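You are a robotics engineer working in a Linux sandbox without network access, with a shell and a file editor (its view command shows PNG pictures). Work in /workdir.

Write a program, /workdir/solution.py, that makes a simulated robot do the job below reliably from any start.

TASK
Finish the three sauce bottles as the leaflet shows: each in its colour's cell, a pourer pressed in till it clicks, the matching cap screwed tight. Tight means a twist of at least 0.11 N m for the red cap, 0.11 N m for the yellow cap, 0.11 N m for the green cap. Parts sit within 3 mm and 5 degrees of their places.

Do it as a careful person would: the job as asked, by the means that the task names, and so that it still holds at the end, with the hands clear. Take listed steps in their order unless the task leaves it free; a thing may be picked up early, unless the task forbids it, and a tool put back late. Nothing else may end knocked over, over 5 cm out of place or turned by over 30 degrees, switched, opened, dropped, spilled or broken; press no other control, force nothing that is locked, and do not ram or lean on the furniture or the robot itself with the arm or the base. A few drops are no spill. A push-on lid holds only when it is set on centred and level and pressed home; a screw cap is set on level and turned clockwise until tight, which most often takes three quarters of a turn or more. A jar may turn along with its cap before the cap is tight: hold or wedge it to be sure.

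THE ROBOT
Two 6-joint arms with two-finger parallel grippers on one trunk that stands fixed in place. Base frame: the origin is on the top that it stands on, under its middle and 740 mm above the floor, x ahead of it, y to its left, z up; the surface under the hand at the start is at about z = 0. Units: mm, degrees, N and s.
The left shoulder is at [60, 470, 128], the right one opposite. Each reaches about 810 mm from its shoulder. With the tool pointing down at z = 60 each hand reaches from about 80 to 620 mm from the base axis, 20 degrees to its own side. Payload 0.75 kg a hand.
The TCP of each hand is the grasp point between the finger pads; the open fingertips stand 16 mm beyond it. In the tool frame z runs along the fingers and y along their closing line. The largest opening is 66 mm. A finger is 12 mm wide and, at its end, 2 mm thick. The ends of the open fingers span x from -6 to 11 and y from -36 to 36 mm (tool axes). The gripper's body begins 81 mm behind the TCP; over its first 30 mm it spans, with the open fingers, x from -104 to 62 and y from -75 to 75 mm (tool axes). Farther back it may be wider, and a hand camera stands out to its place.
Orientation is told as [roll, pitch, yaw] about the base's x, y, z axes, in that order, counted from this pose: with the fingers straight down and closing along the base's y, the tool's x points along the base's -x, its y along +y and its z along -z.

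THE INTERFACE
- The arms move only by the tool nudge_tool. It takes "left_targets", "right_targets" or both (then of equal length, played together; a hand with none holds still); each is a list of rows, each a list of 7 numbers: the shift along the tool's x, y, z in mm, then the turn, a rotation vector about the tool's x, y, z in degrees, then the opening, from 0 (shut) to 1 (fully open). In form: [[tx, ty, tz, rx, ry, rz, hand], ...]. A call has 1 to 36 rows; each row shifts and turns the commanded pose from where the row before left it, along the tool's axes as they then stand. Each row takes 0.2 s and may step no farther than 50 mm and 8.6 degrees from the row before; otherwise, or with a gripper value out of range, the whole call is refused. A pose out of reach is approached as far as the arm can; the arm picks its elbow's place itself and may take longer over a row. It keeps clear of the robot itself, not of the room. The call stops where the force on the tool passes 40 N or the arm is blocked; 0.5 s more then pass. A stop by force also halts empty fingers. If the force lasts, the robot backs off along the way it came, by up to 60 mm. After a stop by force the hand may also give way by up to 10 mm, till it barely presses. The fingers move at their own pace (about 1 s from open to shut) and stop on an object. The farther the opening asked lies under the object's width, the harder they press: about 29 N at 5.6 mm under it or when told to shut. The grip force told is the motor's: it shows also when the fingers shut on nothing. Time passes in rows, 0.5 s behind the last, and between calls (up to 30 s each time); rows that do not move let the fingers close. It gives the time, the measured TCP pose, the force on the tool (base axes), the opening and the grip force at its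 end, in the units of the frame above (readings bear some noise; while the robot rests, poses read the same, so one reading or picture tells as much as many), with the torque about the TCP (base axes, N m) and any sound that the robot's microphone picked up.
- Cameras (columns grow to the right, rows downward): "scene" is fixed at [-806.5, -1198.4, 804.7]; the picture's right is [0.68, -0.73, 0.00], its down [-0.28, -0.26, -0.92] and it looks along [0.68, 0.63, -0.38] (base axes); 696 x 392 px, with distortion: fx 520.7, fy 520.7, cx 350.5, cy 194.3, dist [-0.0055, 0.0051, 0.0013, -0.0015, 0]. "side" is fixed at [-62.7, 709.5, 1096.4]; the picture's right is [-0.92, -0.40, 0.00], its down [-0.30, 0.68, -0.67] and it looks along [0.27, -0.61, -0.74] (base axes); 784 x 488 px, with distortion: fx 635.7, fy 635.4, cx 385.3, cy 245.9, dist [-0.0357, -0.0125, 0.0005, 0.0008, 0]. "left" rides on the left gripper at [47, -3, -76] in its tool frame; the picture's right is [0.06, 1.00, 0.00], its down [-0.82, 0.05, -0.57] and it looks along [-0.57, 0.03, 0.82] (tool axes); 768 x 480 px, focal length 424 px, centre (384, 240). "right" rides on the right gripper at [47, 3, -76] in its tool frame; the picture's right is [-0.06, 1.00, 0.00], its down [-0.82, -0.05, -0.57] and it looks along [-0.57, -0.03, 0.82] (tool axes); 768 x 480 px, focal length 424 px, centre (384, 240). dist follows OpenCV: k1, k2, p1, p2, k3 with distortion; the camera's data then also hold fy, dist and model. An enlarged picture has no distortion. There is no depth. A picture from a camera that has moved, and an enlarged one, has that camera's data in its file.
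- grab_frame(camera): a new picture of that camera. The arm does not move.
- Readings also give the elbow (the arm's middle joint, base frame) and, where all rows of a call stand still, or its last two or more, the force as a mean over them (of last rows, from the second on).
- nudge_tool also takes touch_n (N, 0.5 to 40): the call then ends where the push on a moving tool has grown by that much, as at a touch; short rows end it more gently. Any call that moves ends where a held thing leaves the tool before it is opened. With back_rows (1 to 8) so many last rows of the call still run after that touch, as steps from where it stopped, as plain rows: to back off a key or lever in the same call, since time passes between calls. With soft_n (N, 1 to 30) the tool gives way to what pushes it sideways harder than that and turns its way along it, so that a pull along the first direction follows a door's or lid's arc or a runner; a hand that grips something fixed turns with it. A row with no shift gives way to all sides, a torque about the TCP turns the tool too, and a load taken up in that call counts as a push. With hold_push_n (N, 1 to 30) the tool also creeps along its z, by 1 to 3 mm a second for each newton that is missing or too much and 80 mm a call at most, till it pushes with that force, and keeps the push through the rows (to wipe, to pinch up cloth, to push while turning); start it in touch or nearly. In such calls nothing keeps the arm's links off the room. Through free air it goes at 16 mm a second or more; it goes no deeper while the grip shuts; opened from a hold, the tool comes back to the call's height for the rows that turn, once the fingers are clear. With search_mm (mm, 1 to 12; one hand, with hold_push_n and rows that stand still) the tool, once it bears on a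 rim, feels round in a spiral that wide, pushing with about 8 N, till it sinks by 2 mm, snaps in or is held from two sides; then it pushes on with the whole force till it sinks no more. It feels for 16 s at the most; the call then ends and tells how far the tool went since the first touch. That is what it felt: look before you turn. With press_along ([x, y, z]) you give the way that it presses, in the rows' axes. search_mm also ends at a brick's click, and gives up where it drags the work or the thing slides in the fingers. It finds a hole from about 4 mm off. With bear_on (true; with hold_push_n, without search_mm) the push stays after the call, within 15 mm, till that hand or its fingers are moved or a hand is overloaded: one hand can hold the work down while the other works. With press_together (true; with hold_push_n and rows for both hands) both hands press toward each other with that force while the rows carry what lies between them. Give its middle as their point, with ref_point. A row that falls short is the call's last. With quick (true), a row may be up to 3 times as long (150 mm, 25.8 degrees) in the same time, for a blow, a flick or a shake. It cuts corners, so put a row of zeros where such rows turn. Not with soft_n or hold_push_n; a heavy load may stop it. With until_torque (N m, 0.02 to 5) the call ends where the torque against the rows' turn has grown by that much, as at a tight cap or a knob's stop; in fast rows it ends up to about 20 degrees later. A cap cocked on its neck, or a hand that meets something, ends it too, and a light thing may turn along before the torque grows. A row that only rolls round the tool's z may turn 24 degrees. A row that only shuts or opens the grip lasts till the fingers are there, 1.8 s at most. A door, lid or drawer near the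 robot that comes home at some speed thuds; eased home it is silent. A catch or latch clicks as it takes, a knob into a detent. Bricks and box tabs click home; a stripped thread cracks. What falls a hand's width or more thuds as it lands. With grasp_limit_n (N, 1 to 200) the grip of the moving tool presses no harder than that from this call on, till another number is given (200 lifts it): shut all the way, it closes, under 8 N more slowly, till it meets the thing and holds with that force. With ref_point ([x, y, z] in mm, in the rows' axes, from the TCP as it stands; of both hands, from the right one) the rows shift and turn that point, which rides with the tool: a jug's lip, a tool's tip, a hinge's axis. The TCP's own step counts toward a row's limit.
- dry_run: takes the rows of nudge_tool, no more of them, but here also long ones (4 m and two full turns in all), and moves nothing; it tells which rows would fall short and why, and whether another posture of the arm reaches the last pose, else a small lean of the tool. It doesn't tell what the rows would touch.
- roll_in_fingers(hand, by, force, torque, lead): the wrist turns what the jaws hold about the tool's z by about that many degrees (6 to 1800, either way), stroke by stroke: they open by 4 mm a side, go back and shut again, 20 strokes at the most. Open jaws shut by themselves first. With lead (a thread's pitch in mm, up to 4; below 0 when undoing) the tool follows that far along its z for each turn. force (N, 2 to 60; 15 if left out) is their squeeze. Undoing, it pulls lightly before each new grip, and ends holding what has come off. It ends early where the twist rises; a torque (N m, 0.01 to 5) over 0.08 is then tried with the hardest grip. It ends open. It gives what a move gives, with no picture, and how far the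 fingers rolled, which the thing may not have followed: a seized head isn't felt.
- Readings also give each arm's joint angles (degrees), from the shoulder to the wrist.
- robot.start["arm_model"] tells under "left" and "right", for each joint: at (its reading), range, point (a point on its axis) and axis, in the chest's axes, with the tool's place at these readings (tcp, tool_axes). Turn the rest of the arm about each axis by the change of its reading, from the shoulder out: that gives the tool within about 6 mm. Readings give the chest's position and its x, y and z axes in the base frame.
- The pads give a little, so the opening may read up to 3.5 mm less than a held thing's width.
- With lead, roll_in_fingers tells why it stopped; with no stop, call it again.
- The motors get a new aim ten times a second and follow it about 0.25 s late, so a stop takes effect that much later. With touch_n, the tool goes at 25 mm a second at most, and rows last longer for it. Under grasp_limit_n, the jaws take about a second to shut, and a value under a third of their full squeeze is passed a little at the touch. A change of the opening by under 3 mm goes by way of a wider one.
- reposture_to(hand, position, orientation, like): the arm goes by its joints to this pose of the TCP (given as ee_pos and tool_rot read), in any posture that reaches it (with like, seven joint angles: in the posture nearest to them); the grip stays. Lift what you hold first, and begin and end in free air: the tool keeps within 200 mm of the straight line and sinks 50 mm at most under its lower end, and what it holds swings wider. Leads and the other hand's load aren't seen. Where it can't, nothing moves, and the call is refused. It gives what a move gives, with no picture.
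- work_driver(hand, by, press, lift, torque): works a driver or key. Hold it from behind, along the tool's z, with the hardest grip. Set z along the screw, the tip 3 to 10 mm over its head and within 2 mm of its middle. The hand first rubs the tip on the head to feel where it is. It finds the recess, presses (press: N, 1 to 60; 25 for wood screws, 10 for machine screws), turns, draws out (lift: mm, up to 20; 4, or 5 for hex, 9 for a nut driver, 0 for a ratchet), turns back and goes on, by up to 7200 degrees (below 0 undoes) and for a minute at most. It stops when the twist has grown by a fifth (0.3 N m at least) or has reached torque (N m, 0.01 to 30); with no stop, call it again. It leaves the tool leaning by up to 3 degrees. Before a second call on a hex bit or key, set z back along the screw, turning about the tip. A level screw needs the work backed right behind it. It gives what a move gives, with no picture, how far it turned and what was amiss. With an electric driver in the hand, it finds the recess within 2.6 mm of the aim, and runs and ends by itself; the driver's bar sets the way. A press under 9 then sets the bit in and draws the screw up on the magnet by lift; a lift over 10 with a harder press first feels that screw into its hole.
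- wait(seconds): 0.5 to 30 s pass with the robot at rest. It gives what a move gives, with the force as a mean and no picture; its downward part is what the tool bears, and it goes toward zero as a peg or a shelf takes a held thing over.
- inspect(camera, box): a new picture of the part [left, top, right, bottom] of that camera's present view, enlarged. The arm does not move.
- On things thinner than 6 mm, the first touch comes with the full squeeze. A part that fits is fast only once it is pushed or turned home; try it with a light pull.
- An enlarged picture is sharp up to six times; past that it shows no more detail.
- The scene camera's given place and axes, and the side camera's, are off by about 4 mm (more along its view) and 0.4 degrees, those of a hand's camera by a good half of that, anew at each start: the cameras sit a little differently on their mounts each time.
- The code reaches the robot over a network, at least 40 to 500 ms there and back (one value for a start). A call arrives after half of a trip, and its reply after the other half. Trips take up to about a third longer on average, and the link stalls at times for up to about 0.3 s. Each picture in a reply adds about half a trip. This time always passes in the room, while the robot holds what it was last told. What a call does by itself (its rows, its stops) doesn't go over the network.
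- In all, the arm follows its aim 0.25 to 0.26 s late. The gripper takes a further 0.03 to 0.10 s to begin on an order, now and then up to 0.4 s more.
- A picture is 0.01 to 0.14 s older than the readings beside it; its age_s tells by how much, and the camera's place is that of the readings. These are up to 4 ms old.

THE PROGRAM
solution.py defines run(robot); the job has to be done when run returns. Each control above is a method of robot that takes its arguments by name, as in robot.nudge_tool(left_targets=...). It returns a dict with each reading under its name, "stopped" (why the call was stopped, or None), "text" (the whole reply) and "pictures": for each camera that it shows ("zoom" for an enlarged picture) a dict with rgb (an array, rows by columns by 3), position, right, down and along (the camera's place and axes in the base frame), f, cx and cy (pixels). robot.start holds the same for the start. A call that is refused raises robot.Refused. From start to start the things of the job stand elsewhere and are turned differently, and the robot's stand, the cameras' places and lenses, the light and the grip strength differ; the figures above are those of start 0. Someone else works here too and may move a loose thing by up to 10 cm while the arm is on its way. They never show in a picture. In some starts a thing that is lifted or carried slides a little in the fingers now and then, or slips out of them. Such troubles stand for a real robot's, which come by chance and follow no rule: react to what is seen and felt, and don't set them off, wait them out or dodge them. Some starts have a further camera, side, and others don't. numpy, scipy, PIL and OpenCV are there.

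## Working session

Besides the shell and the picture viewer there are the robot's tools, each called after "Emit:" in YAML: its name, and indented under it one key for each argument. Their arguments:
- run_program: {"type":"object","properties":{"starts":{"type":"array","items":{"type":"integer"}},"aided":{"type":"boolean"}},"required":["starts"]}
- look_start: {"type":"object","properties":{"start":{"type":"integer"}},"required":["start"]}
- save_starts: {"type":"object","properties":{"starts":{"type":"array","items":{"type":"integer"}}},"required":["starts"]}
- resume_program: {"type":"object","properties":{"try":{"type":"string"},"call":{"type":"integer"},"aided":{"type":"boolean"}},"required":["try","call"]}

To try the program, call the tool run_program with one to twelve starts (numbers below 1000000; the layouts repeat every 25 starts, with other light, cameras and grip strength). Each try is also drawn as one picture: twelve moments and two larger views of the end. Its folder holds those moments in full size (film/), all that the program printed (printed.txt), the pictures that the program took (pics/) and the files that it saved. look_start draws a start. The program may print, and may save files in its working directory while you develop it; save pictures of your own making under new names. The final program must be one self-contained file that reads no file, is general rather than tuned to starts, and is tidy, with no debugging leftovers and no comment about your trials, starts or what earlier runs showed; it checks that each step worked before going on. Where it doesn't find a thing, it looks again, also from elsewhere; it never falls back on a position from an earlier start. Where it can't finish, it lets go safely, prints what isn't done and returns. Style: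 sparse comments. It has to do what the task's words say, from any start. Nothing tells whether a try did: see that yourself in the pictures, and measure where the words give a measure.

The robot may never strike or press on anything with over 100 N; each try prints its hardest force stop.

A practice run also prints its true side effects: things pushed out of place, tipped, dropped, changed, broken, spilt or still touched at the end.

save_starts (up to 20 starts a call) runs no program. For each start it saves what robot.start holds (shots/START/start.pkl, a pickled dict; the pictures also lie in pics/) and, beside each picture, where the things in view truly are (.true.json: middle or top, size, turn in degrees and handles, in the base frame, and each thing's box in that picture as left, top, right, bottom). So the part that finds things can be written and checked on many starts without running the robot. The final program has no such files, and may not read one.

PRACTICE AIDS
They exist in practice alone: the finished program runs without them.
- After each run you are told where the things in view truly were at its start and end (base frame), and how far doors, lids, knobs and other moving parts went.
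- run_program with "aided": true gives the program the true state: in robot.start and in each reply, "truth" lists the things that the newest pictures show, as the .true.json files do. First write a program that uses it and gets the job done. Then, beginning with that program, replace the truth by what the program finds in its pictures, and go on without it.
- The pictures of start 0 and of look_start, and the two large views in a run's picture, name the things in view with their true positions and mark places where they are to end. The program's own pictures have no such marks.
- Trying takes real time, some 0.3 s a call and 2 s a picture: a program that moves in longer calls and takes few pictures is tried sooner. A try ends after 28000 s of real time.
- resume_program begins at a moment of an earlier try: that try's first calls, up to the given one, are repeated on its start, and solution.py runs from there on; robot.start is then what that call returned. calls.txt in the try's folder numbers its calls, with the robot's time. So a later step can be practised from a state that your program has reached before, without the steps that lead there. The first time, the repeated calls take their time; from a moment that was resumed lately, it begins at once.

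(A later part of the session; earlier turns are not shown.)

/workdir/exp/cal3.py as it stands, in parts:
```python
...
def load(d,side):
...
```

```bash
cd /workdir; wc -l src/*.py exp/*.py; cat src/a_geom.py src/b_view.py
```

```text
  125 src/a_geom.py
  225 src/b_view.py
  137 src/c_arm.py
  115 src/d_move.py
   89 src/e_parts.py
   43 exp/base.py
   78 exp/cal1.py
   45 exp/cal2.py
   41 exp/cal3.py
   28 exp/cal4.py
   33 exp/col.py
   25 exp/e1.py
   36 exp/e2.py
   59 exp/e3.py
   65 exp/e4.py
    6 exp/f1.py
   42 exp/f2.py
   10 exp/f3.py
   16 exp/f4.py
   12 exp/f5.py
   14 exp/f6.py
   63 exp/h.py
   75 exp/h2.py
    7 exp/lag.py
    8 exp/lag2.py
   24 exp/lay.py
   20 exp/m1.py
   24 exp/rect.py
   21 exp/t1.py
 1486 total
"""Finishes three sauce bottles: bottles into the caddy, pourers pressed in, caps screwed tight."""
import itertools

import cv2
import numpy as np
from scipy import ndimage
from scipy.spatial.transform import Rotation

RAD = np.pi / 180
UP = np.array([0., 0., 1.])
DOWN = np.diag([-1., 1., -1.])
WOOD, RED, YELLOW, GREEN, PALE, DARK, BLUE, HIDDEN = range(8)
COLOURS = {RED: 'red', YELLOW: 'yellow', GREEN: 'green'}


# ---------------------------------------------------------------- geometry

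def norm(v):
    return float(np.linalg.norm(v))


def unit(v):
    v = np.asarray(v, float)
    return v / max(norm(v), 1e-9)


def skew(v):
    return np.array([[0, -v[2], v[1]], [v[2], 0, -v[0]], [-v[1], v[0], 0.]])


def cross(a, b):
    return skew(a) @ b


def turn(v):
    """Rotation matrix of a rotation vector in degrees."""
    return cv2.Rodrigues(np.asarray(v, float) * RAD)[0]


def turn_of(R):
    return Rotation.from_matrix(R).as_rotvec(degrees=True)


def rx(a):
    return turn([a, 0, 0])


def ry(a):
    return turn([0, a, 0])


def rz(a):
    return turn([0, 0, a])


def wrap(a, period=360):
    return (a + period / 2) % period - period / 2


def heading(v):
    return float(np.degrees(np.arctan2(v[1], v[0])))


def angle(a, b):
    return float(np.degrees(np.arccos(np.clip(unit(a) @ unit(b), -1, 1))))


def swing(a, b):
    """The smallest rotation that takes direction a to direction b."""
    axis = cross(unit(a), unit(b))
    if norm(axis) < 1e-9:
        axis = cross(a, [.6, .8, 0.01])
    return turn(unit(axis) * angle(a, b))


def pose(p=(0, 0, 0), R=None):
    T = np.eye(4)
    T[:3, 3] = p
    if R is not None:
        T[:3, :3] = R
    return T


def inv(T):
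    return pose(-T[:3, :3].T @ T[:3, 3], T[:3, :3].T)


def apply(T, points):
    return np.asarray(points, float) @ T[:3, :3].T + T[:3, 3]


def shifted(T, d):
    return pose(T[:3, 3] + d, T[:3, :3])


def about(point, R):
    return pose(point - R @ point, R)


def moved(T, x):
    """T shifted by x[:3] and turned by x[3:] about its own origin, both in base axes."""
    return pose(T[:3, 3] + x[:3], turn(x[3:6]) @ T[:3, :3])


def gap(A, B):
    """The x for which moved(A, x) is B."""
    return np.r_[B[:3, 3] - A[:3, 3], turn_of(B[:3, :3] @ A[:3, :3].T)]


def carry(origin, point):
    """Maps a small motion about origin to the same motion about point."""
    M = np.eye(6)
    M[:3, 3:] = -skew(point - origin) * RAD
    return M


def ring(radius, z, n=32):
    a = np.arange(n) * 2 * np.pi / n
    return np.c_[radius * np.cos(a), radius * np.sin(a), np.full(n, float(z))]


def grid(xs, ys, zs):
    return np.array(list(itertools.product(xs, ys, zs)), float)


# ---------------------------------------------------------------- pictures

def classify(rgb):
    """Gives each pixel a colour class from its chromaticity."""
    smooth = cv2.GaussianBlur(rgb, (0, 0), .8) + 1
    r, g, b = smooth.transpose(2, 0, 1)
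    u, v = np.log((r + 3) / (g + 3)), np.log((g + 10) / (b + 10))
    top = smooth.max(2)
    labels = np.full(u.shape, WOOD, np.uint8)
    labels[u + v < .58] = PALE
    labels[(u > .68) & (u > v + .2)] = RED
    labels[(v > .8) & (u > .03) & (v > u + .35)] = YELLOW
    labels[(u < .03) & (v - u > .35) & (v > .2)] = GREEN
    labels[(u < 0) & (v < -.1)] = BLUE
    labels[(top < 62) & (labels != GREEN) & (labels != RED) | (top < 25)] = DARK
    return labels


def sample(image, xy, nearest=False):
    xy = np.clip(xy, -9999, 9999).astype(np.float32)
    if nearest:
        return cv2.remap(image, xy, None, cv2.INTER_NEAREST, borderValue=HIDDEN)
    return cv2.remap(image, xy, None, cv2.INTER_LINEAR, borderMode=cv2.BORDER_REPLICATE)


def camera_pose(picture):
    axes = np.c_[picture['right'], picture['down'], picture['along']]
    return pose(picture['position'], Rotation.from_matrix(axes).as_matrix())


# One finger as the hand camera sees it; y counts outward from its pad.
FINGER_OUTLINE = np.array([(9, 0, 15.7), (-1.4, 0, 15.7), (-22.5, 5.3, -49), (0, 70, -62), (29.5, 70, -47),
                           (29.5, 18, -47), (19, 27, -38), (9, 1.5, 15.7)])


class View:
    """One picture of a hand camera, with the readings that place it."""

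    def __init__(self, picture, arm):
        self.arm, self.opening = arm, arm.opening
        self.rgb, self.f = picture['rgb'], picture['f']
        self.centre = np.array([picture['cx'], picture['cy']]) - .5
        self.told, self.joints = camera_pose(picture), arm.joint_axes(arm.q)
        self.place()
        self.sort_pixels()

    def place(self):
        self.T = self.arm.corrected(self.told @ inv(self.arm.mount), self.joints) @ self.arm.mount

    @property
    def tool(self):
        return self.T @ inv(self.arm.mount) @ self.arm.fingers

    def sort_pixels(self):
        self.labels = classify(self.rgb.astype(np.float32))
        for side in (-1, 1):
            outline = apply(self.tool, (FINGER_OUTLINE + [0, self.opening / 2, 0]) * [1, side, 1])
            outline = [self.project(outline).round().astype(np.int32)]
            cv2.fillPoly(self.labels, outline, HIDDEN)
            cv2.polylines(self.labels, outline, True, HIDDEN, 5)

    def project(self, points, T=None):
        T = self.T if T is None else T
        d = (points - T[:3, 3]) @ T[:3, :3]
        return d[..., :2] / np.maximum(d[..., 2:], 1.) * self.f + self.centre

    def rays(self, xy):
        xy = np.atleast_2d(xy)
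        return np.c_[(xy - self.centre) / self.f, np.ones(len(xy))] @ self.T[:3, :3].T

    def on_level(self, xy, z):
        d = self.rays(xy)
        return self.T[:3, 3] + d * ((z - self.T[2, 3]) / np.minimum(d[:, 2], -1e-3))[:, None]

    def labels_at(self, points, T=None):
        return sample(self.labels, self.project(points, T)[None], True)[0]

    def normals(self, points, along, out, T=None):
        """The pixels of points on edges, and the edges' normals there, pointing the way of out."""
        xy = self.project(points, T)
        along = self.project(points + along * .5, T) - xy
        normals = np.c_[along[:, 1], -along[:, 0]] / (np.linalg.norm(along, axis=1)[:, None] + 1e-9)
        return xy, normals * np.sign(((self.project(points + out * .5, T) - xy) * normals).sum(1))[:, None]

    def slopes(self, points, normals, origin, T=None):
        """How far points move along picture normals for a small motion about origin."""
        T = self.T if T is None else T
        d = (points - T[:3, 3]) @ T[:3, :3]
        g = np.c_[normals, -(normals * d[:, :2]).sum(1) / d[:, 2]] * (self.f / d[:, 2:]) @ T[:3, :3].T
        return np.c_[g, np.cross(points - origin, g) * RAD]

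    def edges(self, xy, normals, inside, outside, reach):
        """Finds along each normal where an inside class gives way to an outside one (bit masks)."""
        steps = np.arange(-reach - 4, reach + 5.)
        bits = 1 << sample(self.labels, xy[:, None] + normals[:, None] * steps[:, None], True).astype(int)
        a, b = (bits & inside[:, None] > 0) * 1., (bits & outside[:, None] > 0) * 1.
        n = 2 * reach + 1
        score = sum(a[:, k:k + n] + b[:, k + 6:k + 6 + n] for k in range(3))
        score += .1 * (a[:, 3:3 + n] - a[:, 5:5 + n]) - .2 * abs(steps[4:-4]) / reach
        coarse = steps[4 + score.argmax(1)]
        fine = np.arange(-3, 3.01, .25)
        line = sample(self.rgb, xy[:, None] + normals[:, None] * (coarse[:, None] + fine)[..., None]).astype(float)
        first, last = line[:, :3].mean(1), line[:, -3:].mean(1)
        step = first - last
        share = ((line - last[:, None]) * step[:, None]).sum(2) / ((step ** 2).sum(1)[:, None] + 1)
        return score.max(1) > 4.5, coarse - 3.125 + np.clip(share, 0, 1).sum(1) * .25


def find_fingers(views):
    """Where the fingers stand in the frame that the camera is taken to ride in."""
    view, grey = views[0], np.log(np.mean([v.rgb.mean(2) for v in views], 0).astype(np.float32) + 20)
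    camera, shift = view.arm.mount, np.zeros(3)
    lines = [(0, 1, .2, .8, (0, -1, 0)), (7, 6, .02, .3, (1, 0, 0)), (1, 2, .03, .2, (0, -1, 0))]
    points, along, out = [], [], []
    for side, (i, j, t0, t1, away) in itertools.product((-1, 1), lines):
        a, b = (FINGER_OUTLINE[[i, j]] + [0, FULL_OPEN / 2, 0]) * [1, side, 1]
        for t in np.linspace(t0, t1, 12):
            points.append(a + t * (b - a))
            along.append(unit(b - a))
            out.append(np.multiply(away, [1, side, 1]))
    for reach in (24, 16, 8, 4, 3):
        P = points + shift
        xy, normals = view.normals(P, np.array(along), np.array(out), camera)
        steps = np.arange(-reach, reach + .1, .25)
        line = sample(grey, xy[:, None] + normals[:, None] * steps[:, None])
        off = steps[ndimage.gaussian_filter1d(line, 3, 1, order=1).argmax(1)]
        A, x = view.slopes(P, normals, P, camera)[:, :3], np.zeros(3)
        for _ in range(8):
            w = 1 / (1 + ((off - A @ x) / (.2 * reach)) ** 2)
            x = np.linalg.solve(A.T @ (A * w[:, None]) + np.eye(3), A.T @ (w * off))
        shift += x
    return pose(shift) if (abs(off - A @ x) < 1.5).mean() > .6 else np.eye(4)


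# ---------------------------------------------------------------- the caddy

CELL_X = {RED: -76., YELLOW: 0., GREEN: 76.}
CADDY_HALF, CADDY_TOP, MARK_Z, MARK_Y = np.array([116., 44.]), 46., 46.6, 34.5


def rectangle_edges(centre, half, counts):
    points, normals = [], []
    for k, sign in itertools.product((0, 1), (-1, 1)):
        for t in np.linspace(-1, 1, counts[1 - k] + 2)[1:-1]:
            p, n = np.array(centre, float), np.zeros(3)
            p[k] += sign * half[k]
            p[1 - k] += t * half[1 - k]
            n[k] = sign
            points.append(p)
            normals.append(n)
    return np.array(points), np.array(normals)


def caddy_edges():
    parts = [(*rectangle_edges((x, y, MARK_Z), (18, 5.5), (9, 3)), colour)
             for colour, x in CELL_X.items() for y in (-MARK_Y, MARK_Y)]
    parts.append((*rectangle_edges((0, 0, CADDY_TOP), CADDY_HALF, (24, 12)), PALE))
    return (np.concatenate([p[0] for p in parts]), np.concatenate([p[1] for p in parts]),
            np.concatenate([np.full(len(p[0]), p[2]) for p in parts]))


EDGE_AT, EDGE_OUT, EDGE_CLASS = caddy_edges()
CADDY_SPOTS = EDGE_AT - 3 * EDGE_OUT


def fit_caddy(view, camera, reaches):
    """Refines the camera's pose in the caddy's frame on the edges of the marks and of the top."""
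    mark = EDGE_CLASS != PALE
    start, bias, origin = camera, np.zeros(2), np.array([0, 0, CADDY_TOP])
    weak = np.diag(1 / np.array([40., 40, 40, 10, 10, 10, .3, .4]) ** 2)
    for reach in reaches:
        xy, normals = view.normals(EDGE_AT, np.cross(UP, EDGE_OUT), EDGE_OUT, camera)
        ok, off = view.edges(xy, normals, 1 << EDGE_CLASS, np.where(mark, 1 << PALE, 1 << WOOD), reach)
        ok &= mark | (((camera[:3, 3] - EDGE_AT) * EDGE_OUT).sum(1) < 0)
        if (ok & mark).sum() < 12:
            return None
        A = np.c_[view.slopes(EDGE_AT, normals, origin, camera), mark, ~mark][ok]
        drift = np.r_[gap(pose(origin), inv(camera @ inv(start)) @ pose(origin)), bias]
        y = off[ok] - A[:, 6:] @ bias
        x = np.zeros(8)
        for _ in range(6):
            w = 1 / (1 + ((y - A @ x) / (.2 * reach)) ** 2) / .7 ** 2
            H = A.T @ (A * w[:, None])
            x = np.linalg.solve(H + weak, A.T @ (w * y) - weak @ drift)
        camera = inv(moved(pose(origin), x) @ pose(-origin)) @ camera
        bias = bias + x[6:]
    info = H[:6, :6] - H[:6, 6:] @ np.linalg.solve(H[6:, 6:] + weak[6:, 6:], H[6:, :6])
    good = abs(y - A @ x) < 1
    return dict(camera=camera, info=info, count=int(good.sum()), share=float(good.mean()),
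                marks=int((good & mark[ok]).sum()))


def spot_caddy(view):
    """Looks for the caddy anywhere in a picture; gives its pose on the table and the fit, or None."""
    blobs = []
    for colour in COLOURS:
        n, _, stats, centres = cv2.connectedComponentsWithStats((view.labels == colour).astype(np.uint8))
        for k in range(1, n):
            p = view.on_level(centres[k], MARK_Z)[0]
            d = p - view.T[:3, 3]
            area = stats[k, 4] * (d @ view.T[:3, 2]) ** 3 / view.f ** 2 / abs(d[2])
            if 150 < area < 750 and norm(d) < 600:
                blobs.append((colour, p))
    guesses = []
    for (c1, p1), (c2, p2) in itertools.combinations(blobs, 2):
        for y1, y2 in itertools.product((-MARK_Y, MARK_Y), repeat=2):
            a, b = np.array([CELL_X[c1], y1, MARK_Z]), np.array([CELL_X[c2], y2, MARK_Z])
            scale = norm(p2 - p1) / max(norm(b - a), 1)
            if not .8 < scale < 1.25:
                continue
            R = rz(heading(p2 - p1) - heading(b - a))
            camera = inv(pose(p1 - R @ a, R)) @ view.T
            camera[:3, 3] = a + (camera[:3, 3] - a) / scale
            hits = view.labels_at(CADDY_SPOTS, camera) == EDGE_CLASS
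            guesses.append((hits[EDGE_CLASS != PALE].sum() + .3 * hits[EDGE_CLASS == PALE].sum(), camera))
    best = None
    for _, camera in sorted(guesses, key=lambda g: -g[0])[:4]:
        fit = fit_caddy(view, camera, (16, 12, 8, 4, 2, 2))
        if fit and fit['marks'] >= 60 and fit['share'] > .8 and (not best or fit['count'] > best[1]['count']):
            T = view.T @ inv(fit['camera'])
            if angle(T[:3, 2], UP) < 12 and abs(fit['camera'][2, 3] - view.T[2, 3]) < 35:
                best = pose([T[0, 3], T[1, 3], 0], rz(heading(T[:3, 0]))), fit
    return best
```

```bash
cd /workdir; cat src/c_arm.py src/d_move.py
```

```text
# ---------------------------------------------------------------- the arms

UPPER, FOREARM, WRIST = np.array([60., 0, 300]), 300., 199.7
FLANGE = np.array([[0, 0, 1.], [0, 1, 0], [-1, 0, 0]])
FULL_REACH, FULL_OPEN = norm(UPPER) + FOREARM, 66.
# Spread of an arm's errors: joint zeros, tool offset, base offset, sag of shoulder, elbow and wrist.
ERROR_SPREAD = np.array([1, 1, 1, 3, 2, 2, 4, 3, 4, .5, .5, 2, 3, 3, 2, .3, .3, .3, .4, .4, .5])


class Kinematics:
    """The joints of one arm and the errors of its readings."""

    def __init__(self, side, start):
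        self.side, self.sign = side, -1 if side == 'left' else 1
        model = start['arm_model'][side]
        self.shoulder = np.array(model['point'][1], float) + np.round(start['chest position'])
        self.signs = np.array([self.sign, 1, 1, self.sign, 1, self.sign])
        self.limits = np.sort(np.delete(model['range'], 2, 0) * self.signs[:, None], axis=1)
        self.errors = np.zeros(len(ERROR_SPREAD))
        self.fingers = np.eye(4)

    def joint_axes(self, q):
        """A point on each joint's axis, its direction, and the pose of the tool."""
        waist = rz(q[0])
        upper = waist @ ry(q[1])
        elbow = self.shoulder + upper @ UPPER
        fore = upper @ ry(q[2] - 90)
        wrist = elbow + fore[:, 0] * FOREARM
        rolled = fore @ rx(q[3])
        hand = rolled @ ry(q[4]) @ rx(q[5])
        points = np.array([self.shoulder, self.shoulder, elbow, wrist, wrist, wrist])
        axes = np.array([UP, waist[:, 1], waist[:, 1], fore[:, 0], rolled[:, 1], hand[:, 0]])
        return points, axes, pose(wrist + hand[:, 0] * WRIST, hand @ FLANGE)

    def solve(self, T):
        """Joint angles for a pose as the readings tell it, and how much reach is left over."""
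        d = T[:3, 3] - T[:3, 2] * WRIST - self.shoulder
        reach, upper = np.clip(norm(d), 50, FULL_REACH - .01), norm(UPPER)
        lean = np.degrees(np.arctan2(UPPER[0], UPPER[2]))
        at_shoulder = np.degrees(np.arccos((upper ** 2 + reach ** 2 - FOREARM ** 2) / (2 * upper * reach)))
        at_elbow = np.degrees(np.arccos((upper ** 2 + FOREARM ** 2 - reach ** 2) / (2 * upper * FOREARM)))
        q = [heading(d), angle(d, UP) - at_shoulder - lean, 180 - at_elbow + lean]
        M = (rz(q[0]) @ ry(q[1] + q[2] - 90)).T @ T[:3, :3] @ FLANGE.T
        wrist = [np.arctan2(M[1, 0], -M[2, 0]), np.arccos(np.clip(M[0, 0], -1, 1)), np.arctan2(M[0, 1], M[0, 2])]
        return np.r_[q, np.degrees(wrist)], FULL_REACH - norm(d)

    def levers(self, joints):
        """How far gravity reaches out from shoulder, elbow and wrist, relative to a usual posture."""
        points, axes, T = joints
        d = T[:3, 3] - points[[1, 2, 4]]
        return (d[:, 0] * axes[[1, 2, 4], 1] - d[:, 1] * axes[[1, 2, 4], 0]) / [300, 300, 200] - [1.5, .9, 0]

    def corrected(self, told, joints):
        """Where the hand really is when the readings give the pose told."""
        e, (points, axes, _) = self.errors, joints
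        offsets = e[:6].copy()
        offsets[[1, 2, 4]] += e[18:] * self.levers(joints)
        T = told @ pose(e[6:9], turn(e[9:12]))
        for j in range(5, -1, -1):
            T = about(points[j], turn(axes[j] * offsets[j])) @ T
        return shifted(about(self.shoulder, turn(e[15:18])) @ T, e[12:15])

    def jacobian(self, joints, point):
        points, axes, _ = joints
        return np.c_[np.cross(axes, point - points) * RAD, axes].T

    def error_slopes(self, joints, point):
        J, T = self.jacobian(joints, point), joints[2]
        return np.c_[J, carry(T[:3, 3], point) @ np.kron(np.eye(2), T[:3, :3]), carry(self.shoulder, point),
                     J[:, [1, 2, 4]] * self.levers(joints)]

    def tool_at(self, q):
        joints = self.joint_axes(q)
        return self.corrected(joints[2], joints) @ self.fingers

    def joints_for(self, T, margin=1.):
        """The joint readings at which the fingers really stand at T; None if too near a limit."""
        e = self.errors
        bare = inv(about(self.shoulder, turn(e[15:18]))) @ shifted(T, -e[12:15])
        q, spare = self.solve(bare @ inv(pose(e[6:9], turn(e[9:12])) @ self.fingers))
        if spare < 2 * margin:
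            return None
        q -= e[:6]
        q[[1, 2, 4]] -= e[18:] * self.levers(self.joint_axes(q))
        low = np.maximum(self.limits[:, 0], [-120, -180, 14, -115, 12, -180])
        high = np.minimum(self.limits[:, 1], [120, 180, 180, 115, 180, 180])
        return q if ((q > low + 2 * margin) & (q < high - 2 * margin)).all() else None


class Calibration:
    """Estimates both arms' errors and the caddy's pose from all sightings of the caddy."""
    FLOOR = np.diag([.25, .25, .25, .06, .06, .06]) ** 2

    def __init__(self, arms):
        self.arms, self.sightings, self.places = arms, [], []

    @property
    def caddy(self):
        x, y, yaw = self.places[-1]
        return pose([x, y, 0], rz(yaw))

    def new_place(self, T):
        self.places.append(np.array([T[0, 3], T[1, 3], heading(T[:3, 0])]))

    def add(self, view, fit):
        info = fit['info'] @ np.linalg.inv(np.eye(6) + self.FLOOR @ fit['info'])
        self.sightings.append((view.arm, view.told, view.joints, fit['camera'], (info + info.T) / 2,
                               len(self.places) - 1))
        for _ in range(3 if len(self.sightings) < 20 else 1):
            self.step()

    def step(self):
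        n = len(ERROR_SPREAD)
        spread = np.r_[ERROR_SPREAD, ERROR_SPREAD, np.full(3 * len(self.places), 1e3)]
        H = np.diag(1 / spread ** 2)
        b = -H @ np.r_[self.arms[0].errors, self.arms[1].errors, np.zeros(3 * len(self.places))]
        top = pose([0, 0, CADDY_TOP])
        for arm, told, joints, camera, info, k in self.sightings:
            x, y, yaw = self.places[k]
            caddy = pose([x, y, 0], rz(yaw)) @ top
            seen = arm.corrected(told @ inv(arm.mount), joints) @ arm.mount @ inv(camera) @ top
            local = np.kron(np.eye(2), rz(-yaw))
            r = local @ gap(seen, caddy)
            A = np.zeros((6, len(b)))
            i = self.arms.index(arm) * n
            A[:, i:i + n] = local @ arm.error_slopes(joints, caddy[:3, 3])
            A[:, 2 * n + 3 * k:2 * n + 3 * k + 3] = -local[:, [0, 1, 5]]
            w = info / (1 + r @ info @ r / 40) if len(self.sightings) > 14 else info
            H += A.T @ w @ A
            b += A.T @ w @ r
        self.covariance = np.linalg.inv(H)
        x = self.covariance @ b
        for i, arm in enumerate(self.arms):
            arm.errors = arm.errors + x[i * n:i * n + n]
        self.places = [p + x[2 * n + 3 * k:2 * n + 3 * k + 3] for k, p in enumerate(self.places)]


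class Arm(Kinematics):
    """Moves one arm. Each joint sticks within a band about its command; load tells where in it, -1 to 1."""

    def __init__(self, side, rig, start):
        super().__init__(side, start)
        self.rig, self.bias, self.grip, self.load = rig, np.zeros(3), 1., np.zeros(6)
        self.read(start)
        self.command = self.told.copy()
        camera = camera_pose(start['pictures'][side])
        self.mount = pose([46.95, 2.7 * self.sign, -75.6], self.told[:3, :3].T @ camera[:3, :3])

    def read(self, reply):
        R = Rotation.from_euler('xyz', reply[self.side + '_tool_rot'], degrees=True).as_matrix() @ DOWN
        self.told = pose(reply[self.side + '_ee_pos'] - self.bias, R)
        self.q = self.solve(self.told)[0]
        self.opening = reply[self.side + '_finger_gap']
        self.force = np.array(reply.get(self.side + '_mean force', reply[self.side + '_force']), float)

    @property
    def tool(self):
        return self.corrected(self.told, self.joint_axes(self.q)) @ self.fingers

    @property
    def aim(self):
        return self.q + wrap(self.solve(self.command)[0] - self.q)

    def slack(self, q):
        """Half the width of each joint's band."""
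        reach = norm((self.joint_axes(q)[2][:3, 3] - self.shoulder)[:2])
        return np.array([.22, .5 + reach / 750, .42, .17, .22, .2])

    def look(self):
        view = View(self.rig.robot.grab_frame(camera=self.side)['pictures'][self.side], self)
        step = .3 * (self.told[:3, 3] - (view.told @ inv(self.mount))[:3, 3])
        self.bias = self.bias + step
        self.told, self.command = shifted(self.told, -step), shifted(self.command, -step)
        self.q = self.solve(self.told)[0]
        return view

    def send(self, aims, grip=None, rest=0, **options):
        """Leads the command through poses, one row each unless the step is too long."""
        self.grip = self.grip if grip is None else float(np.clip(grip / FULL_OPEN, 0, 1))
        path = [self.command]
        for aim in aims:
            first, d = path[-1], gap(path[-1], aim)
            n = int(max(norm(d[:3]) // 48, norm(d[3:]) // 8.4)) + 1
            path += [moved(first, d * (k + 1) / n) for k in range(n)]
        path += path[-1:] * rest
        while True:
            steps = [inv(a) @ b for a, b in zip(path[:36], path[1:37])]
            rows = [[*D[:3, 3].tolist(), *turn_of(D[:3, :3]).tolist(), self.grip] for D in steps]
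            reply = self.rig.call('nudge_tool', **{self.side + '_targets': rows}, **options)
            path = path[len(rows):]
            self.command = self.told.copy() if reply['stopped'] else path[0]
            if reply['stopped']:
                self.load[:] = 0
            if reply['stopped'] or len(path) == 1:
                return reply

    def play(self, aims, **options):
        """Leads the command through joint angles."""
        slack, last = self.slack(aims[-1]), self.aim
        for aim in aims:
            self.load, last = np.clip(self.load + (aim - last) / slack, -1, 1), aim
        return self.send([self.joint_axes(aim)[2] for aim in aims], **options)

    def follow(self, qs, **options):
        """Goes through joint angles, a row each, taking up the slack where a joint turns back."""
        middle = self.aim - self.q - self.load * self.slack(self.q)
        load, last, aims = self.load, self.q, []
        for q in qs:
            slack = self.slack(q)
            load, last = np.clip(load + 3 * (q - last) / slack, -1, 1), q
            aims.append(q + middle + load * slack)
        return self.play(aims, **options)

    def swing_to(self, qs, step=40., **options):
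        """Goes through free air, straight in joint space to each of qs."""
        lag = self.load * self.slack(self.q)
        if abs(self.aim - self.q - lag).max() > 1.6:
            self.command = self.joint_axes(self.q + lag)[2]
        path = [self.q]
        for q in qs:
            first = path[-1]
            tips = [self.joint_axes(first + (q - first) * t)[2] for t in np.linspace(0, 1, 7)]
            n = int(sum(max(norm(d[:3]) / step, norm(d[3:]) / 7.5) for d in map(gap, tips, tips[1:]))) + 1
            path += [first + (q - first) * (k + 1) / n for k in range(n)]
        return self.follow(path[1:], **options)

    def line(self, T, step=10., **options):
        """Goes straight to T, or as far as the arm reaches."""
        first = self.tool
        d = gap(first, T)
        n = int(max(norm(d[:3]) / step, norm(d[3:]) / 6)) + 1
        qs = [self.joints_for(moved(first, d * (k + 1) / n), 0) for k in range(n)]
        return self.follow([q for q in qs if q is not None] or [self.q], **options)

    def settle(self, T, across=.6, along=1.5, point=(0, 0, 0), way=-UP, tries=5):
        """Repeats a short run-up to T, with every joint turning one way, till point is that near its place."""
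        goal = self.joints_for(T, 0)
        for k in range(tries + 1):
            tool = self.tool
            miss = apply(T, point) - apply(tool, point)
            near = norm(cross(miss, way)) < across and abs(miss @ way) < along and norm(gap(tool, T)[3:]) < 1.2
            if near or k == tries or goal is None:
                return near
            joints, slack = self.joint_axes(goal), self.slack(goal)
            rate = np.linalg.solve(self.jacobian(joints, joints[2][:3, 3]), np.r_[way, 0, 0, 0])
            sense = np.where(rate < -.01, -1., 1.)
            sense[1] = 1
            end = self.aim + (goal - self.q) * (1 if k < 2 else .7) + (sense - self.load) * slack
            back = sense * np.maximum(2.4 * slack + .3, 6 * abs(rate))
            self.play([end - back * share for share in (1, 1, .6, .3, .12, .03, 0)])
```

```bash
cd /workdir; cat src/e_parts.py exp/h2.py exp/e4.py
```

```text
# ---------------------------------------------------------------- the parts

def lathe(*profile):
    return np.concatenate([ring(r, z) for r, z in profile])


def rounded_box(half, corner, *levels):
    return np.concatenate([ring(corner, z, 12) + np.sign(ring(1, 0, 12) + 1e-6 * ring(1, 0, 12)[:, [1, 0, 2]] * [-1, 1, 0])
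                           * [half - corner, half - corner, 0] for z in levels])


class Shape:
    """A part as convex pieces, each with its colour (None for the part's own); z runs up from its foot."""

    def __init__(self, name, height, radius, pieces):
        self.name, self.height, self.radius, self.pieces = name, height, radius, pieces
        self.middle = UP * height / 2


BOTTLE = Shape('bottle', 112., 21., [(rounded_box(20.8, 3, 1, 80), None), (lathe((10.7, 97), (10.7, 112)), PALE)])
POURER = Shape('pourer', 24., 10.2, [(lathe((6, 0), (7.3, 1.5), (7.3, 9)), PALE), (lathe((10.2, 9), (10.2, 11)), PALE),
                                     (lathe((6.5, 11), (6.5, 21.5), (4, 24)), PALE)])
CAP = Shape('cap', 35., 15.5, [(lathe((15.3, 0), (15.3, 33), (14, 35)), None)])


def outline(view, shape, colour, T, spacing=5.):
    """Points of a part's silhouette: their places, pixels, normals and colours."""
    hulls, found = [], []
    for points, own in shape.pieces:
        P = apply(T, points)
        if ((P - view.T[:3, 3]) @ view.T[:3, 2]).min() < 15:
            return None
        xy = view.project(P)
        k = cv2.convexHull(xy.astype(np.float32), returnPoints=False)[:, 0]
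        k = np.r_[k, k[0]]
        sides = np.diff(xy[k], axis=0)
        lengths = np.linalg.norm(sides, axis=1) + 1e-9
        normals = np.c_[sides[:, 1], -sides[:, 0]] / lengths[:, None]
        marks = np.r_[0, np.cumsum(lengths)]
        at = np.linspace(0, marks[-1], int(np.clip(marks[-1] / spacing, 12, 90)), endpoint=False) + .01
        i = np.searchsorted(marks, at) - 1
        P = P[k[i]] + ((at - marks[i]) / lengths[i])[:, None] * (P[k[i + 1]] - P[k[i]])
        hulls.append((normals, (normals * xy[k[:-1]]).sum(1)))
        found.append((P, view.project(P), normals[i], np.full(len(P), colour if own is None else own)))
    for j, (P, xy, normals, colours) in enumerate(found):
        free = np.ones(len(P), bool)
        for i, (n, c) in enumerate(hulls):
            if i != j:
                free &= ((xy + 2 * normals) @ n.T - c).max(1) > 0
        found[j] = P[free], xy[free], normals[free], colours[free]
    return [np.concatenate(column) for column in zip(*found)]


def fit_part(views, shape, colour, T, spread, reaches, lowest=-99.):
    """Refines a part's pose on its silhouettes; spread tells how far it may be off, in mm and degrees."""
    middle = pose(shape.middle)
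    start = T = T @ middle
    weak, bias = np.diag(1 / np.r_[spread, .3] ** 2), 0.
    for reach in reaches:
        rows, offs, shown = [], [], 0
        for view in views:
            edge = outline(view, shape, colour, T @ inv(middle))
            if edge is None:
                continue
            P, xy, normals, colours = edge
            scale = view.f / norm(T[:3, 3] - view.T[:3, 3])
            pixels = int(np.clip(reach * scale, 2, 30))
            ok, off = view.edges(xy, normals, 1 << colours, 127 & ~(1 << colours), pixels)
            clear = (sample(view.labels, (xy + normals * 4)[None], True)[0] != HIDDEN) & (P[:, 2] > lowest)
            clear &= sample(view.labels, (xy - normals * 4)[None], True)[0] != HIDDEN
            shown += clear.sum()
            ok &= clear
            rows.append(np.c_[view.slopes(P, normals, T[:3, 3]), np.ones(len(P)), np.full(len(P), pixels)][ok])
            offs.append(off[ok] - bias)
        if sum(map(len, offs)) < 10:
            return None
        A, y, x = np.concatenate(rows), np.concatenate(offs), np.zeros(7)
        A, width = A[:, :7], np.maximum(.25 * A[:, 7], .6)
        drift = np.r_[gap(start, T), bias]
        for _ in range(6):
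            w = 1 / (1 + ((y - A @ x) / width) ** 2) / (1 + width)
            H = A.T @ (A * w[:, None]) + weak
            x = np.linalg.solve(H, A.T @ (w * y) - weak @ drift)
        T, bias = moved(T, x), bias + x[6]
    good = abs(y - A @ x) < 1.2
    return dict(T=T @ inv(middle), count=int(good.sum()), share=good.sum() / max(shown, 1),
                spread=np.sqrt(np.diag(np.linalg.inv(H)))[:6], bias=bias)


import pickle,time
np.set_printoptions(linewidth=200,suppress=True,precision=2)
class X:
    def __init__(s,robot):
        s.robot=robot; s.arms=[Arm('left',s,robot.start),Arm('right',s,robot.start)]; s.cal=Calibration(s.arms); s.views=[]; s.calls=[]; s.txt=open('out.txt','w'); s.n=0
        s.truth=robot.start['truth']
    def p(s,*a): print('%3d'%s.n,*a,file=s.txt,flush=True)
    def call(s,name,**kw):
        before=[(a.q.copy(),a.solve(a.command)[0]) for a in s.arms]
        r=getattr(s.robot,name)(**kw); s.n+=1; s.last=r
        for a in s.arms: a.read(r)
        s.calls.append((name,kw,before,[a.q.copy() for a in s.arms],r['clock']))
        extra=[l for l in r['text'].split('\n') if not l.startswith(('left_','right_','clock','chest','stops so','left joints','right joints'))]
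        if r['stopped'] or extra: s.p('  >>',name,r['stopped'],'|',' / '.join(extra)[:600])
        return r
    def go(s,a,T,**kw):
        q=a.joints_for(T,0)
        if q is None: s.p('unreachable',T[:3,3]); return None
        return a.swing_to([q],**kw)
    def look(s,a,tag='',cal=True):
        v=a.look(); v.tag=tag; s.n+=1
        if cal:
            f=spot_caddy(v)
            if f:
                if not s.cal.places: s.cal.new_place(f[0])
                e=gap(v.T@inv(f[1]['camera'])@pose([0,0,46]),s.cal.caddy@pose([0,0,46]))
                if tag!='cal': s.p('cal',a.side,tag,e,f[1]['count'])
                s.cal.add(v,f[1]); v.place()
        s.views.append(v); return v
    def show(s,views,shape,colour,T,name):
        ims=[]
        for v in views:
            im=cv2.resize(v.rgb[...,::-1],None,fx=2,fy=2,interpolation=cv2.INTER_CUBIC); e=outline(v,shape,colour,T)
            if e:
                for p in e[1]: cv2.circle(im,(int((p[0]*2+.5)*16),int((p[1]*2+.5)*16)),20,(255,255,0),-1,16,4)
            ims.append(im)
        cv2.imwrite('z%03d_%s.jpg'%(s.n,name),np.hstack(ims))
    def save(s):
        out=[]
        for v in s.views:
            v.place(); out.append(dict(tag=v.tag,side=v.arm.side,T=v.T,f=v.f,centre=v.centre,opening=v.opening,png=cv2.imencode('.png',v.rgb[...,::-1])[1],tool=v.tool))
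        pickle.dump((out,s.cal.caddy,s.calls),open('log.pkl','wb'))
    def thing(s,name,k=0):
        tr=s.truth; cad=[t for t in tr if 'caddy' in t['name']][0]
        t=[t for t in tr if name in t['name']][k]
        return np.array(t['centre'])+(s.cal.caddy[:3,3]-cad['centre'])*[1,1,0],t
    def viewpose(s,a,c,dist,yaw,tilt=0,roll=0,u=-.33):
        az=heading(c-a.shoulder)
        R=rz(az)@ry(-tilt)@rx(roll)@rz(yaw)@DOWN
        d=R@unit([u,0,.94]); return pose(c-d*dist-R@[47,0,-76],R)
    def park(s,a): s.go(a,pose([260,-a.sign*400,280],DOWN))
    def calibrate(s):
        c=np.array([t for t in s.truth if 'caddy' in t['name']][0]['centre'])+[0,0,23]
        for a in s.arms: s.park(a)
        for a in s.arms:
            for dist,yaw,tilt,roll in ((290,0,10,0),(270,70,15,10),(300,30,35,-15),(280,-70,20,-10),(310,-30,5,12),(270,0,25,0)):
                if s.go(a,s.viewpose(a,c,dist,yaw,tilt,roll),rest=2): s.look(a,'cal')
            s.park(a)
            a.fingers=find_fingers([v for v in s.views if v.arm is a])
            s.p(a.side,'fingers',a.fingers[:3,3],'tool offset',a.errors[6:9],'bias',a.bias)
    def best(s,Ts):
        c=[(abs(q[5])*.05+norm(T[:3,3]-a.shoulder)*.1,i,a,T) for a in s.arms for i,T in enumerate(Ts) for q in [a.joints_for(T)] if q is not None]
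        return min(c,key=lambda c:c[:2])[2:]
    def settle(s,a,T,tag,**kw):
        n=s.n; b=gap(T,a.tool); ok=a.settle(T,**kw); s.p('settle',tag,ok,s.n-n,'from',b,'to',gap(T,a.tool))
    def measure(s,a,shape,colour,T,name,dist=190,spread=(6,6,4,3,3,10),lowest=-99):
        c=apply(T,shape.middle+UP*(30 if shape is BOTTLE else 0)); vs=[]
        for yaw,tilt,roll in ((0,35,0),(0,10,20),(0,5,-15)):
            if s.go(a,s.viewpose(a,c,dist,yaw,tilt,roll),rest=2): vs.append(s.look(a,name))
        f=fit_part(vs,shape,colour,T,spread,(8,6,4,2,1,1),lowest); s.p('fit',name,gap(T,f['T']),f['count'],f['share'],f['spread'],f['bias']); s.show(vs,shape,colour,f['T'],name)
        return f['T']
    def inhand(s,a,shape,colour,H,name):
        v=s.look(a,name+' held',False); f=fit_part([v],shape,colour,v.tool@H,(2,2,2,3,3,3),(4,3,2,1,1))
        if not f: s.p('no inhand fit'); return H
        H2=inv(v.tool)@f['T']; s.p('inhand',name,H2[:3,3],gap(H,H2),f['count'],f['share'],f['spread']); s.show([v],shape,colour,f['T'],name+'_held'); return H2
def run(robot):
    x=X(robot)
    try: work(x,robot)
    finally: x.save()
def work(x,robot):
    x.calibrate(); L,R=x.arms
    col=YELLOW; name=COLOURS[col]
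    c,t=x.thing(name+' sauce'); T=pose(c-UP*56,rz(t['yaw']))
    T=x.measure(L,BOTTLE,col,T,'bottle',230)
    T=pose(T[:3,3],rz(heading(T[:3,0])))
    a,G=x.best([T@pose([0,0,70],rz(k*90)@DOWN) for k in range(4)])
    x.go(a,shifted(G,UP*110),grip=64); a.line(shifted(G,UP*60)); x.settle(a,shifted(G,UP*60),'pre',across=1.5,along=5)
    a.line(G); x.p('at grasp',gap(G,a.tool))
    a.send([],grip=0,rest=3); x.p('gap',a.opening); H=inv(a.tool)@T
    a.line(shifted(G,UP*130)); H=x.inhand(a,BOTTLE,col,H,'bottle')
    cell=x.cal.caddy@pose([CELL_X[col],0,CADDY_TOP])
    Gs=[cell@pose(R=rz(k*90))@inv(H) for k in range(4)]; k=min((k for k in range(4) if a.joints_for(Gs[k]) is not None),key=lambda k:abs(a.joints_for(Gs[k])[5])); G=Gs[k]
    x.go(a,shifted(G,UP*70),step=30); a.line(shifted(G,UP*15)); H=x.inhand(a,BOTTLE,col,H,'bottle'); G=cell@pose(R=rz(k*90))@inv(H)
    x.settle(a,shifted(G,UP*4),'entry',point=H[:3,3])
    for z in (-4,-20,-35):
        a.line(shifted(G,UP*z),step=4); x.p('down',z,gap(G,a.tool),a.force)
    a.send([],grip=56,rest=2); a.line(shifted(G,UP*50)); x.p('up',gap(G,a.tool)); a.send([],grip=66,rest=1)
    B=x.measure(a,BOTTLE,col,cell@pose([0,0,-34]),'incell',200,(2,2,1,.5,.5,2),48); x.p('in caddy',(inv(x.cal.caddy)@B)[:3,3]); x.park(a)
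    a=R
    for p,tilt,yaw in (([300,-350,150],0,0),([200,-330,100],0,60),([450,-300,120],0,-90),([380,-40,180],0,30),([350,-150,140],45,0),([300,-200,140],0,0)):
        T=pose(p,rz(heading(np.array(p)-a.shoulder))@ry(-tilt)@rz(yaw)@DOWN)
        x.go(a,shifted(T,UP*50)); a.line(shifted(T,UP*15)); x.p('test',p,gap(shifted(T,UP*15),a.tool))
        for i in range(4):
            a.settle(T,0,0,tries=1); x.p('   it',gap(T,a.tool))
        for z in (3,6,15,30):
            a.line(shifted(T,-UP*z),step=3); x.p('   dn',gap(shifted(T,-UP*z),a.tool))
        for z in (20,0):
            a.line(shifted(T,-UP*z),step=5); x.p('   up',gap(shifted(T,-UP*z),a.tool))
    x.park(a)
    k=int(np.argmin([norm(x.thing('pourer',i)[0]-[300,-250,0]) for i in range(len([t for t in x.truth if 'pourer' in t['name']]))]))
    c,t=x.thing('pourer',k); a=R
    T=x.measure(a,POURER,PALE,pose(c-UP*12),'pourer',170)
    G=pose(apply(T,[0,0,11.8+15.7]),rz(heading(T[:3,3]-a.shoulder))@DOWN)@pose([-3.5,0,0])
    x.go(a,shifted(G,UP*60),grip=26); a.line(shifted(G,UP*20)); x.settle(a,shifted(G,UP*15),'pre',across=.7,along=3); a.line(shifted(G,UP*1),step=4); x.p('at grasp',gap(G,a.tool))
    a.send([],grip=0,rest=3); x.p('gap',a.opening); H=inv(a.tool)@T
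    a.line(shifted(G,UP*20),step=5); a.line(shifted(G,UP*160),step=20); H=x.inhand(a,POURER,PALE,H,'pourer')
    M=apply(B,[0,0,112]); Rm=rz(heading(M-a.shoulder))@DOWN; G=pose(M-Rm@H[:3,3],Rm)
    x.go(a,shifted(G,UP*35)); a.line(shifted(G,UP*12)); H=x.inhand(a,POURER,PALE,H,'pourer'); G=pose(M-Rm@H[:3,3],Rm)
    x.settle(a,shifted(G,UP*2.5),'entry',across=.5)
    for z in (-1,-4,-7,-9):
        a.line(shifted(G,UP*z),step=2); x.p('down',z,gap(G,a.tool),a.force)
    top=a.command
    for i in range(10):
        r=a.send([shifted(a.command,-UP*2.5)],rest=2); x.p('push',i,gap(G,a.tool),a.force)
        if 'click' in r['text'] or a.force[2]>33: break
    a.send([top],rest=2); x.p('eased',gap(G,a.tool),a.force)
    a.send([],grip=30,rest=2); a.line(shifted(G,UP*40)); x.p('up',gap(G,a.tool)); a.send([],grip=66,rest=1)
    x.measure(a,POURER,PALE,pose(M-UP*9),'seated',170)
    # cap
    x.park(a); c,t=x.thing(name+' cap')
    T=x.measure(a,CAP,col,pose(c-UP*17.5),'cap',200); T=pose(T[:3,3])
    G=pose(T[:3,3]+UP*(7+15.7),rz(heading(T[:3,3]-a.shoulder))@DOWN)
    x.go(a,shifted(G,UP*70),grip=50); a.line(shifted(G,UP*35)); x.settle(a,shifted(G,UP*33),'pre',across=.6,along=3); a.line(G,step=6); x.p('at grasp',gap(G,a.tool))
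    a.send([],grip=0,rest=3); x.p('gap',a.opening); H=inv(a.tool)@T
    a.line(shifted(G,UP*170),step=20); H=x.inhand(a,CAP,col,H,'cap')
    Rm=rz(160)@Rm; G=pose(M-Rm@H[:3,3],Rm)
    x.go(a,shifted(G,UP*45)); a.line(shifted(G,UP*25)); H=x.inhand(a,CAP,col,H,'cap'); G=pose(M-Rm@H[:3,3],Rm)
    x.settle(a,shifted(G,UP*17),'entry',across=.5)
    for z in (10,4,1,-2,-5,-8):
        a.line(shifted(G,UP*z),step=2); x.p('down',z,gap(G,a.tool),a.force,a.q)
```

```bash
cd /workdir; cat exp/lay.py; cat shots/4/pics/*scene*.true.json | python3 -c "
import json,sys
d=json.load(sys.stdin)
d=d if isinstance(d,list) else d.get('things',d)
for t in d: print(t)
" | cut -c1-260; python3 -c "
import pickle
s=pickle.load(open('shots/4/start.pkl','rb')); print(s.keys()); print(s['text'][:1500])"; ls runs/008_start4 | head -30; tail -3 runs/008_start4/calls.txt
```

```text
import json,numpy as np
def things(s):
    d={}
    best=[]
    for c in ('side','scene','left','right'):
        try: t=json.load(open(f'/workdir/shots/{s}/pics/000_{c}.true.json'))['things']
        except: continue
        for x in t:
            k=(x['name'],tuple(x['centre']))
            d[k]=x
    return list(d.values())
if __name__=='__main__':
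  for s in range(25):
    T=things(s); cad=[t for t in T if 'caddy' in t['name']][0]
    c=np.array(cad['centre'][:2]); y=np.radians(cad['yaw']); u=np.array([np.cos(y),np.sin(y)])
    reach=[(int(np.linalg.norm(c+u*k-[60,470])),int(np.linalg.norm(c+u*k-[60,-470]))) for k in (-76,0,76)]
    odd=[]
    for t in T:
        n=t['name']
        if ('bottle' in n or 'cap' in n or 'pourer' in n) and 'board' not in n:
            p=np.array(t['centre'][:2])-c; l=np.array([p@u,p@[-u[1],u[0]]]); d=np.linalg.norm(np.maximum(abs(l)-[116,44],0))
            if t['tilt']>0 or d<40 or t['centre'][0]>470:
                odd.append('%s%s(%d,%d,%d)t%d d%d'%(n[0],n.split()[-1][0].upper(),*t['centre'],t['tilt'],d))
    print(s,len(T),reach,' '.join(odd))
{'name': 'marble caddy', 'centre': [261.0, -10.0, 23.0], 'size': [232.0, 88.0, 46.0], 'yaw': -159.0, 'tilt': 0, 'foot_top_z': [0.0, 46.0], 'box': [326, 220, 425, 271]}
{'name': 'red sauce bottle', 'centre': [347.0, 141.0, 56.0], 'size': [42.0, 42.0, 112.0], 'yaw': -119.0, 'tilt': 0, 'foot_top_z': [0.0, 112.0], 'box': [293, 212, 313, 260]}
{'name': 'yellow sauce bottle', 'centre': [249.0, 340.0, 66.0], 'size': [42.0, 42.0, 112.0], 'yaw': -62.0, 'tilt': 0, 'foot_top_z': [10.0, 122.0], 'box': [230, 243, 260, 297]}
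{'name': 'green sauce bottle', 'centre': [158.0, 241.0, 56.0], 'size': [42.0, 42.0, 112.0], 'yaw': -30.0, 'tilt': 0, 'foot_top_z': [0.0, 112.0], 'box': [299, 251, 321, 308]}
{'name': 'white pourer', 'centre': [441.0, 22.0, 12.0], 'size': [20.0, 20.0, 24.0], 'yaw': 136.0, 'tilt': 0, 'foot_top_z': [0.0, 24.0], 'box': [319, 224, 327, 233]}
{'name': 'red cap', 'centre': [382.0, -323.0, 18.0], 'size': [31.0, 31.0, 35.0], 'yaw': -7.0, 'tilt': 0, 'foot_top_z': [0.0, 35.0], 'box': [425, 198, 437, 213]}
{'name': 'white pourer', 'centre': [427.0, 116.0, 12.0], 'size': [20.0, 20.0, 24.0], 'yaw': -168.0, 'tilt': 0, 'foot_top_z': [0.0, 24.0]}
{'name': 'yellow cap', 'centre': [239.0, -286.0, 18.0], 'size': [31.0, 31.0, 35.0], 'yaw': -90.0, 'tilt': 0, 'foot_top_z': [0.0, 35.0], 'box': [452, 216, 460, 229]}
{'name': 'white pourer', 'centre': [283.0, -142.0, 22.0], 'size': [20.0, 20.0, 24.0], 'yaw': 72.0, 'tilt': 4, 'foot_top_z': [9.0, 35.0], 'box': [404, 224, 412, 234]}
{'name': 'green cap', 'centre': [515.0, -191.0, 18.0], 'size': [31.0, 31.0, 35.0], 'yaw': 139.0, 'tilt': 0, 'foot_top_z': [0.0, 35.0], 'box': [363, 195, 373, 209]}
{'name': 'cap board', 'centre': [340.0, -190.0, 10.0], 'size': [150.0, 220.0, 20.0], 'yaw': -90.0, 'tilt': 0, 'foot_top_z': [0.0, 20.0], 'box': [362, 206, 455, 242]}
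{'name': 'pepper sauce leaflet', 'centre': [594.0, 84.0, 133.0], 'size': [420.0, 193.0, 265.0], 'yaw': -85.0, 'tilt': 0, 'foot_top_z': [0.0, 265.0], 'box': [187, 115, 353, 251]}
{'name': 'bottle board', 'centre': [339.0, 304.0, 5.0], 'size': [100.0, 240.0, 10.0], 'yaw': -91.0, 'tilt': 0, 'foot_top_z': [0.0, 10.0], 'box': [230, 250, 289, 305]}
dict_keys(['stopped', 'text', 'clock', 'left_ee_pos', 'left_tool_rot', 'left_force', 'left_ft_torque', 'left_finger_gap', 'left_gripper_force', 'left_joint angles', 'left_elbow', 'right_ee_pos', 'right_tool_rot', 'right_force', 'right_ft_torque', 'right_finger_gap', 'right_gripper_force', 'right_joint angles', 'right_elbow', 'chest position', 'chest axes', 'pictures', 'arm_model'])
clock: 0.0
left_ee_pos: [292.2, 201.6, 315.7]
left_tool_rot: [0.5, 0.3, 0.1]
left_force: [-0.1, 0.5, -0.6]
left_ft_torque: [-0.01, 0.0, 0.02]
left_finger_gap: 66.0
left_gripper_force: 0.0
left_joint angles: [49.2, 2.2, 0.0, 70.4, 0.0, 108.1, 49.2]
left_elbow: [105.8, 416.3, 425.5]
right_ee_pos: [349.4, -56.0, 227.5]
right_tool_rot: [-0.6, 0.5, 0.1]
right_force: [0.4, 0.5, 0.8]
right_ft_torque: [-0.01, 0.0, 0.01]
right_finger_gap: 66.0
right_gripper_force: 0.1
right_joint angles: [55.0, 35.1, 0.0, 37.9, 0.1, 107.9, 54.9]
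right_elbow: [188.2, -289.4, 339.8]
chest position: [-0.0, 0.2, 127.9]
chest axes: [[1.0, 0.0004, 0.0], [-0.0004, 1.0, 0.0], [0.0, 0.0, 1.0]]
calls.txt
film
film.png
log.pkl
out.txt
pics
printed.txt
solution.py
z034_bottle.jpg
z041_bottle_held.jpg
z044_bottle_held.jpg
z059_incell.jpg
z138_pourer.jpg
z148_pourer_held.jpg
z151_pourer_held.jpg
z177_seated.jpg
z184_cap.jpg
z190_cap_held.jpg
z193_cap_held.jpg
202 310.2 s nudge_tool
203 311.2 s nudge_tool
204 312.2 s nudge_tool
```

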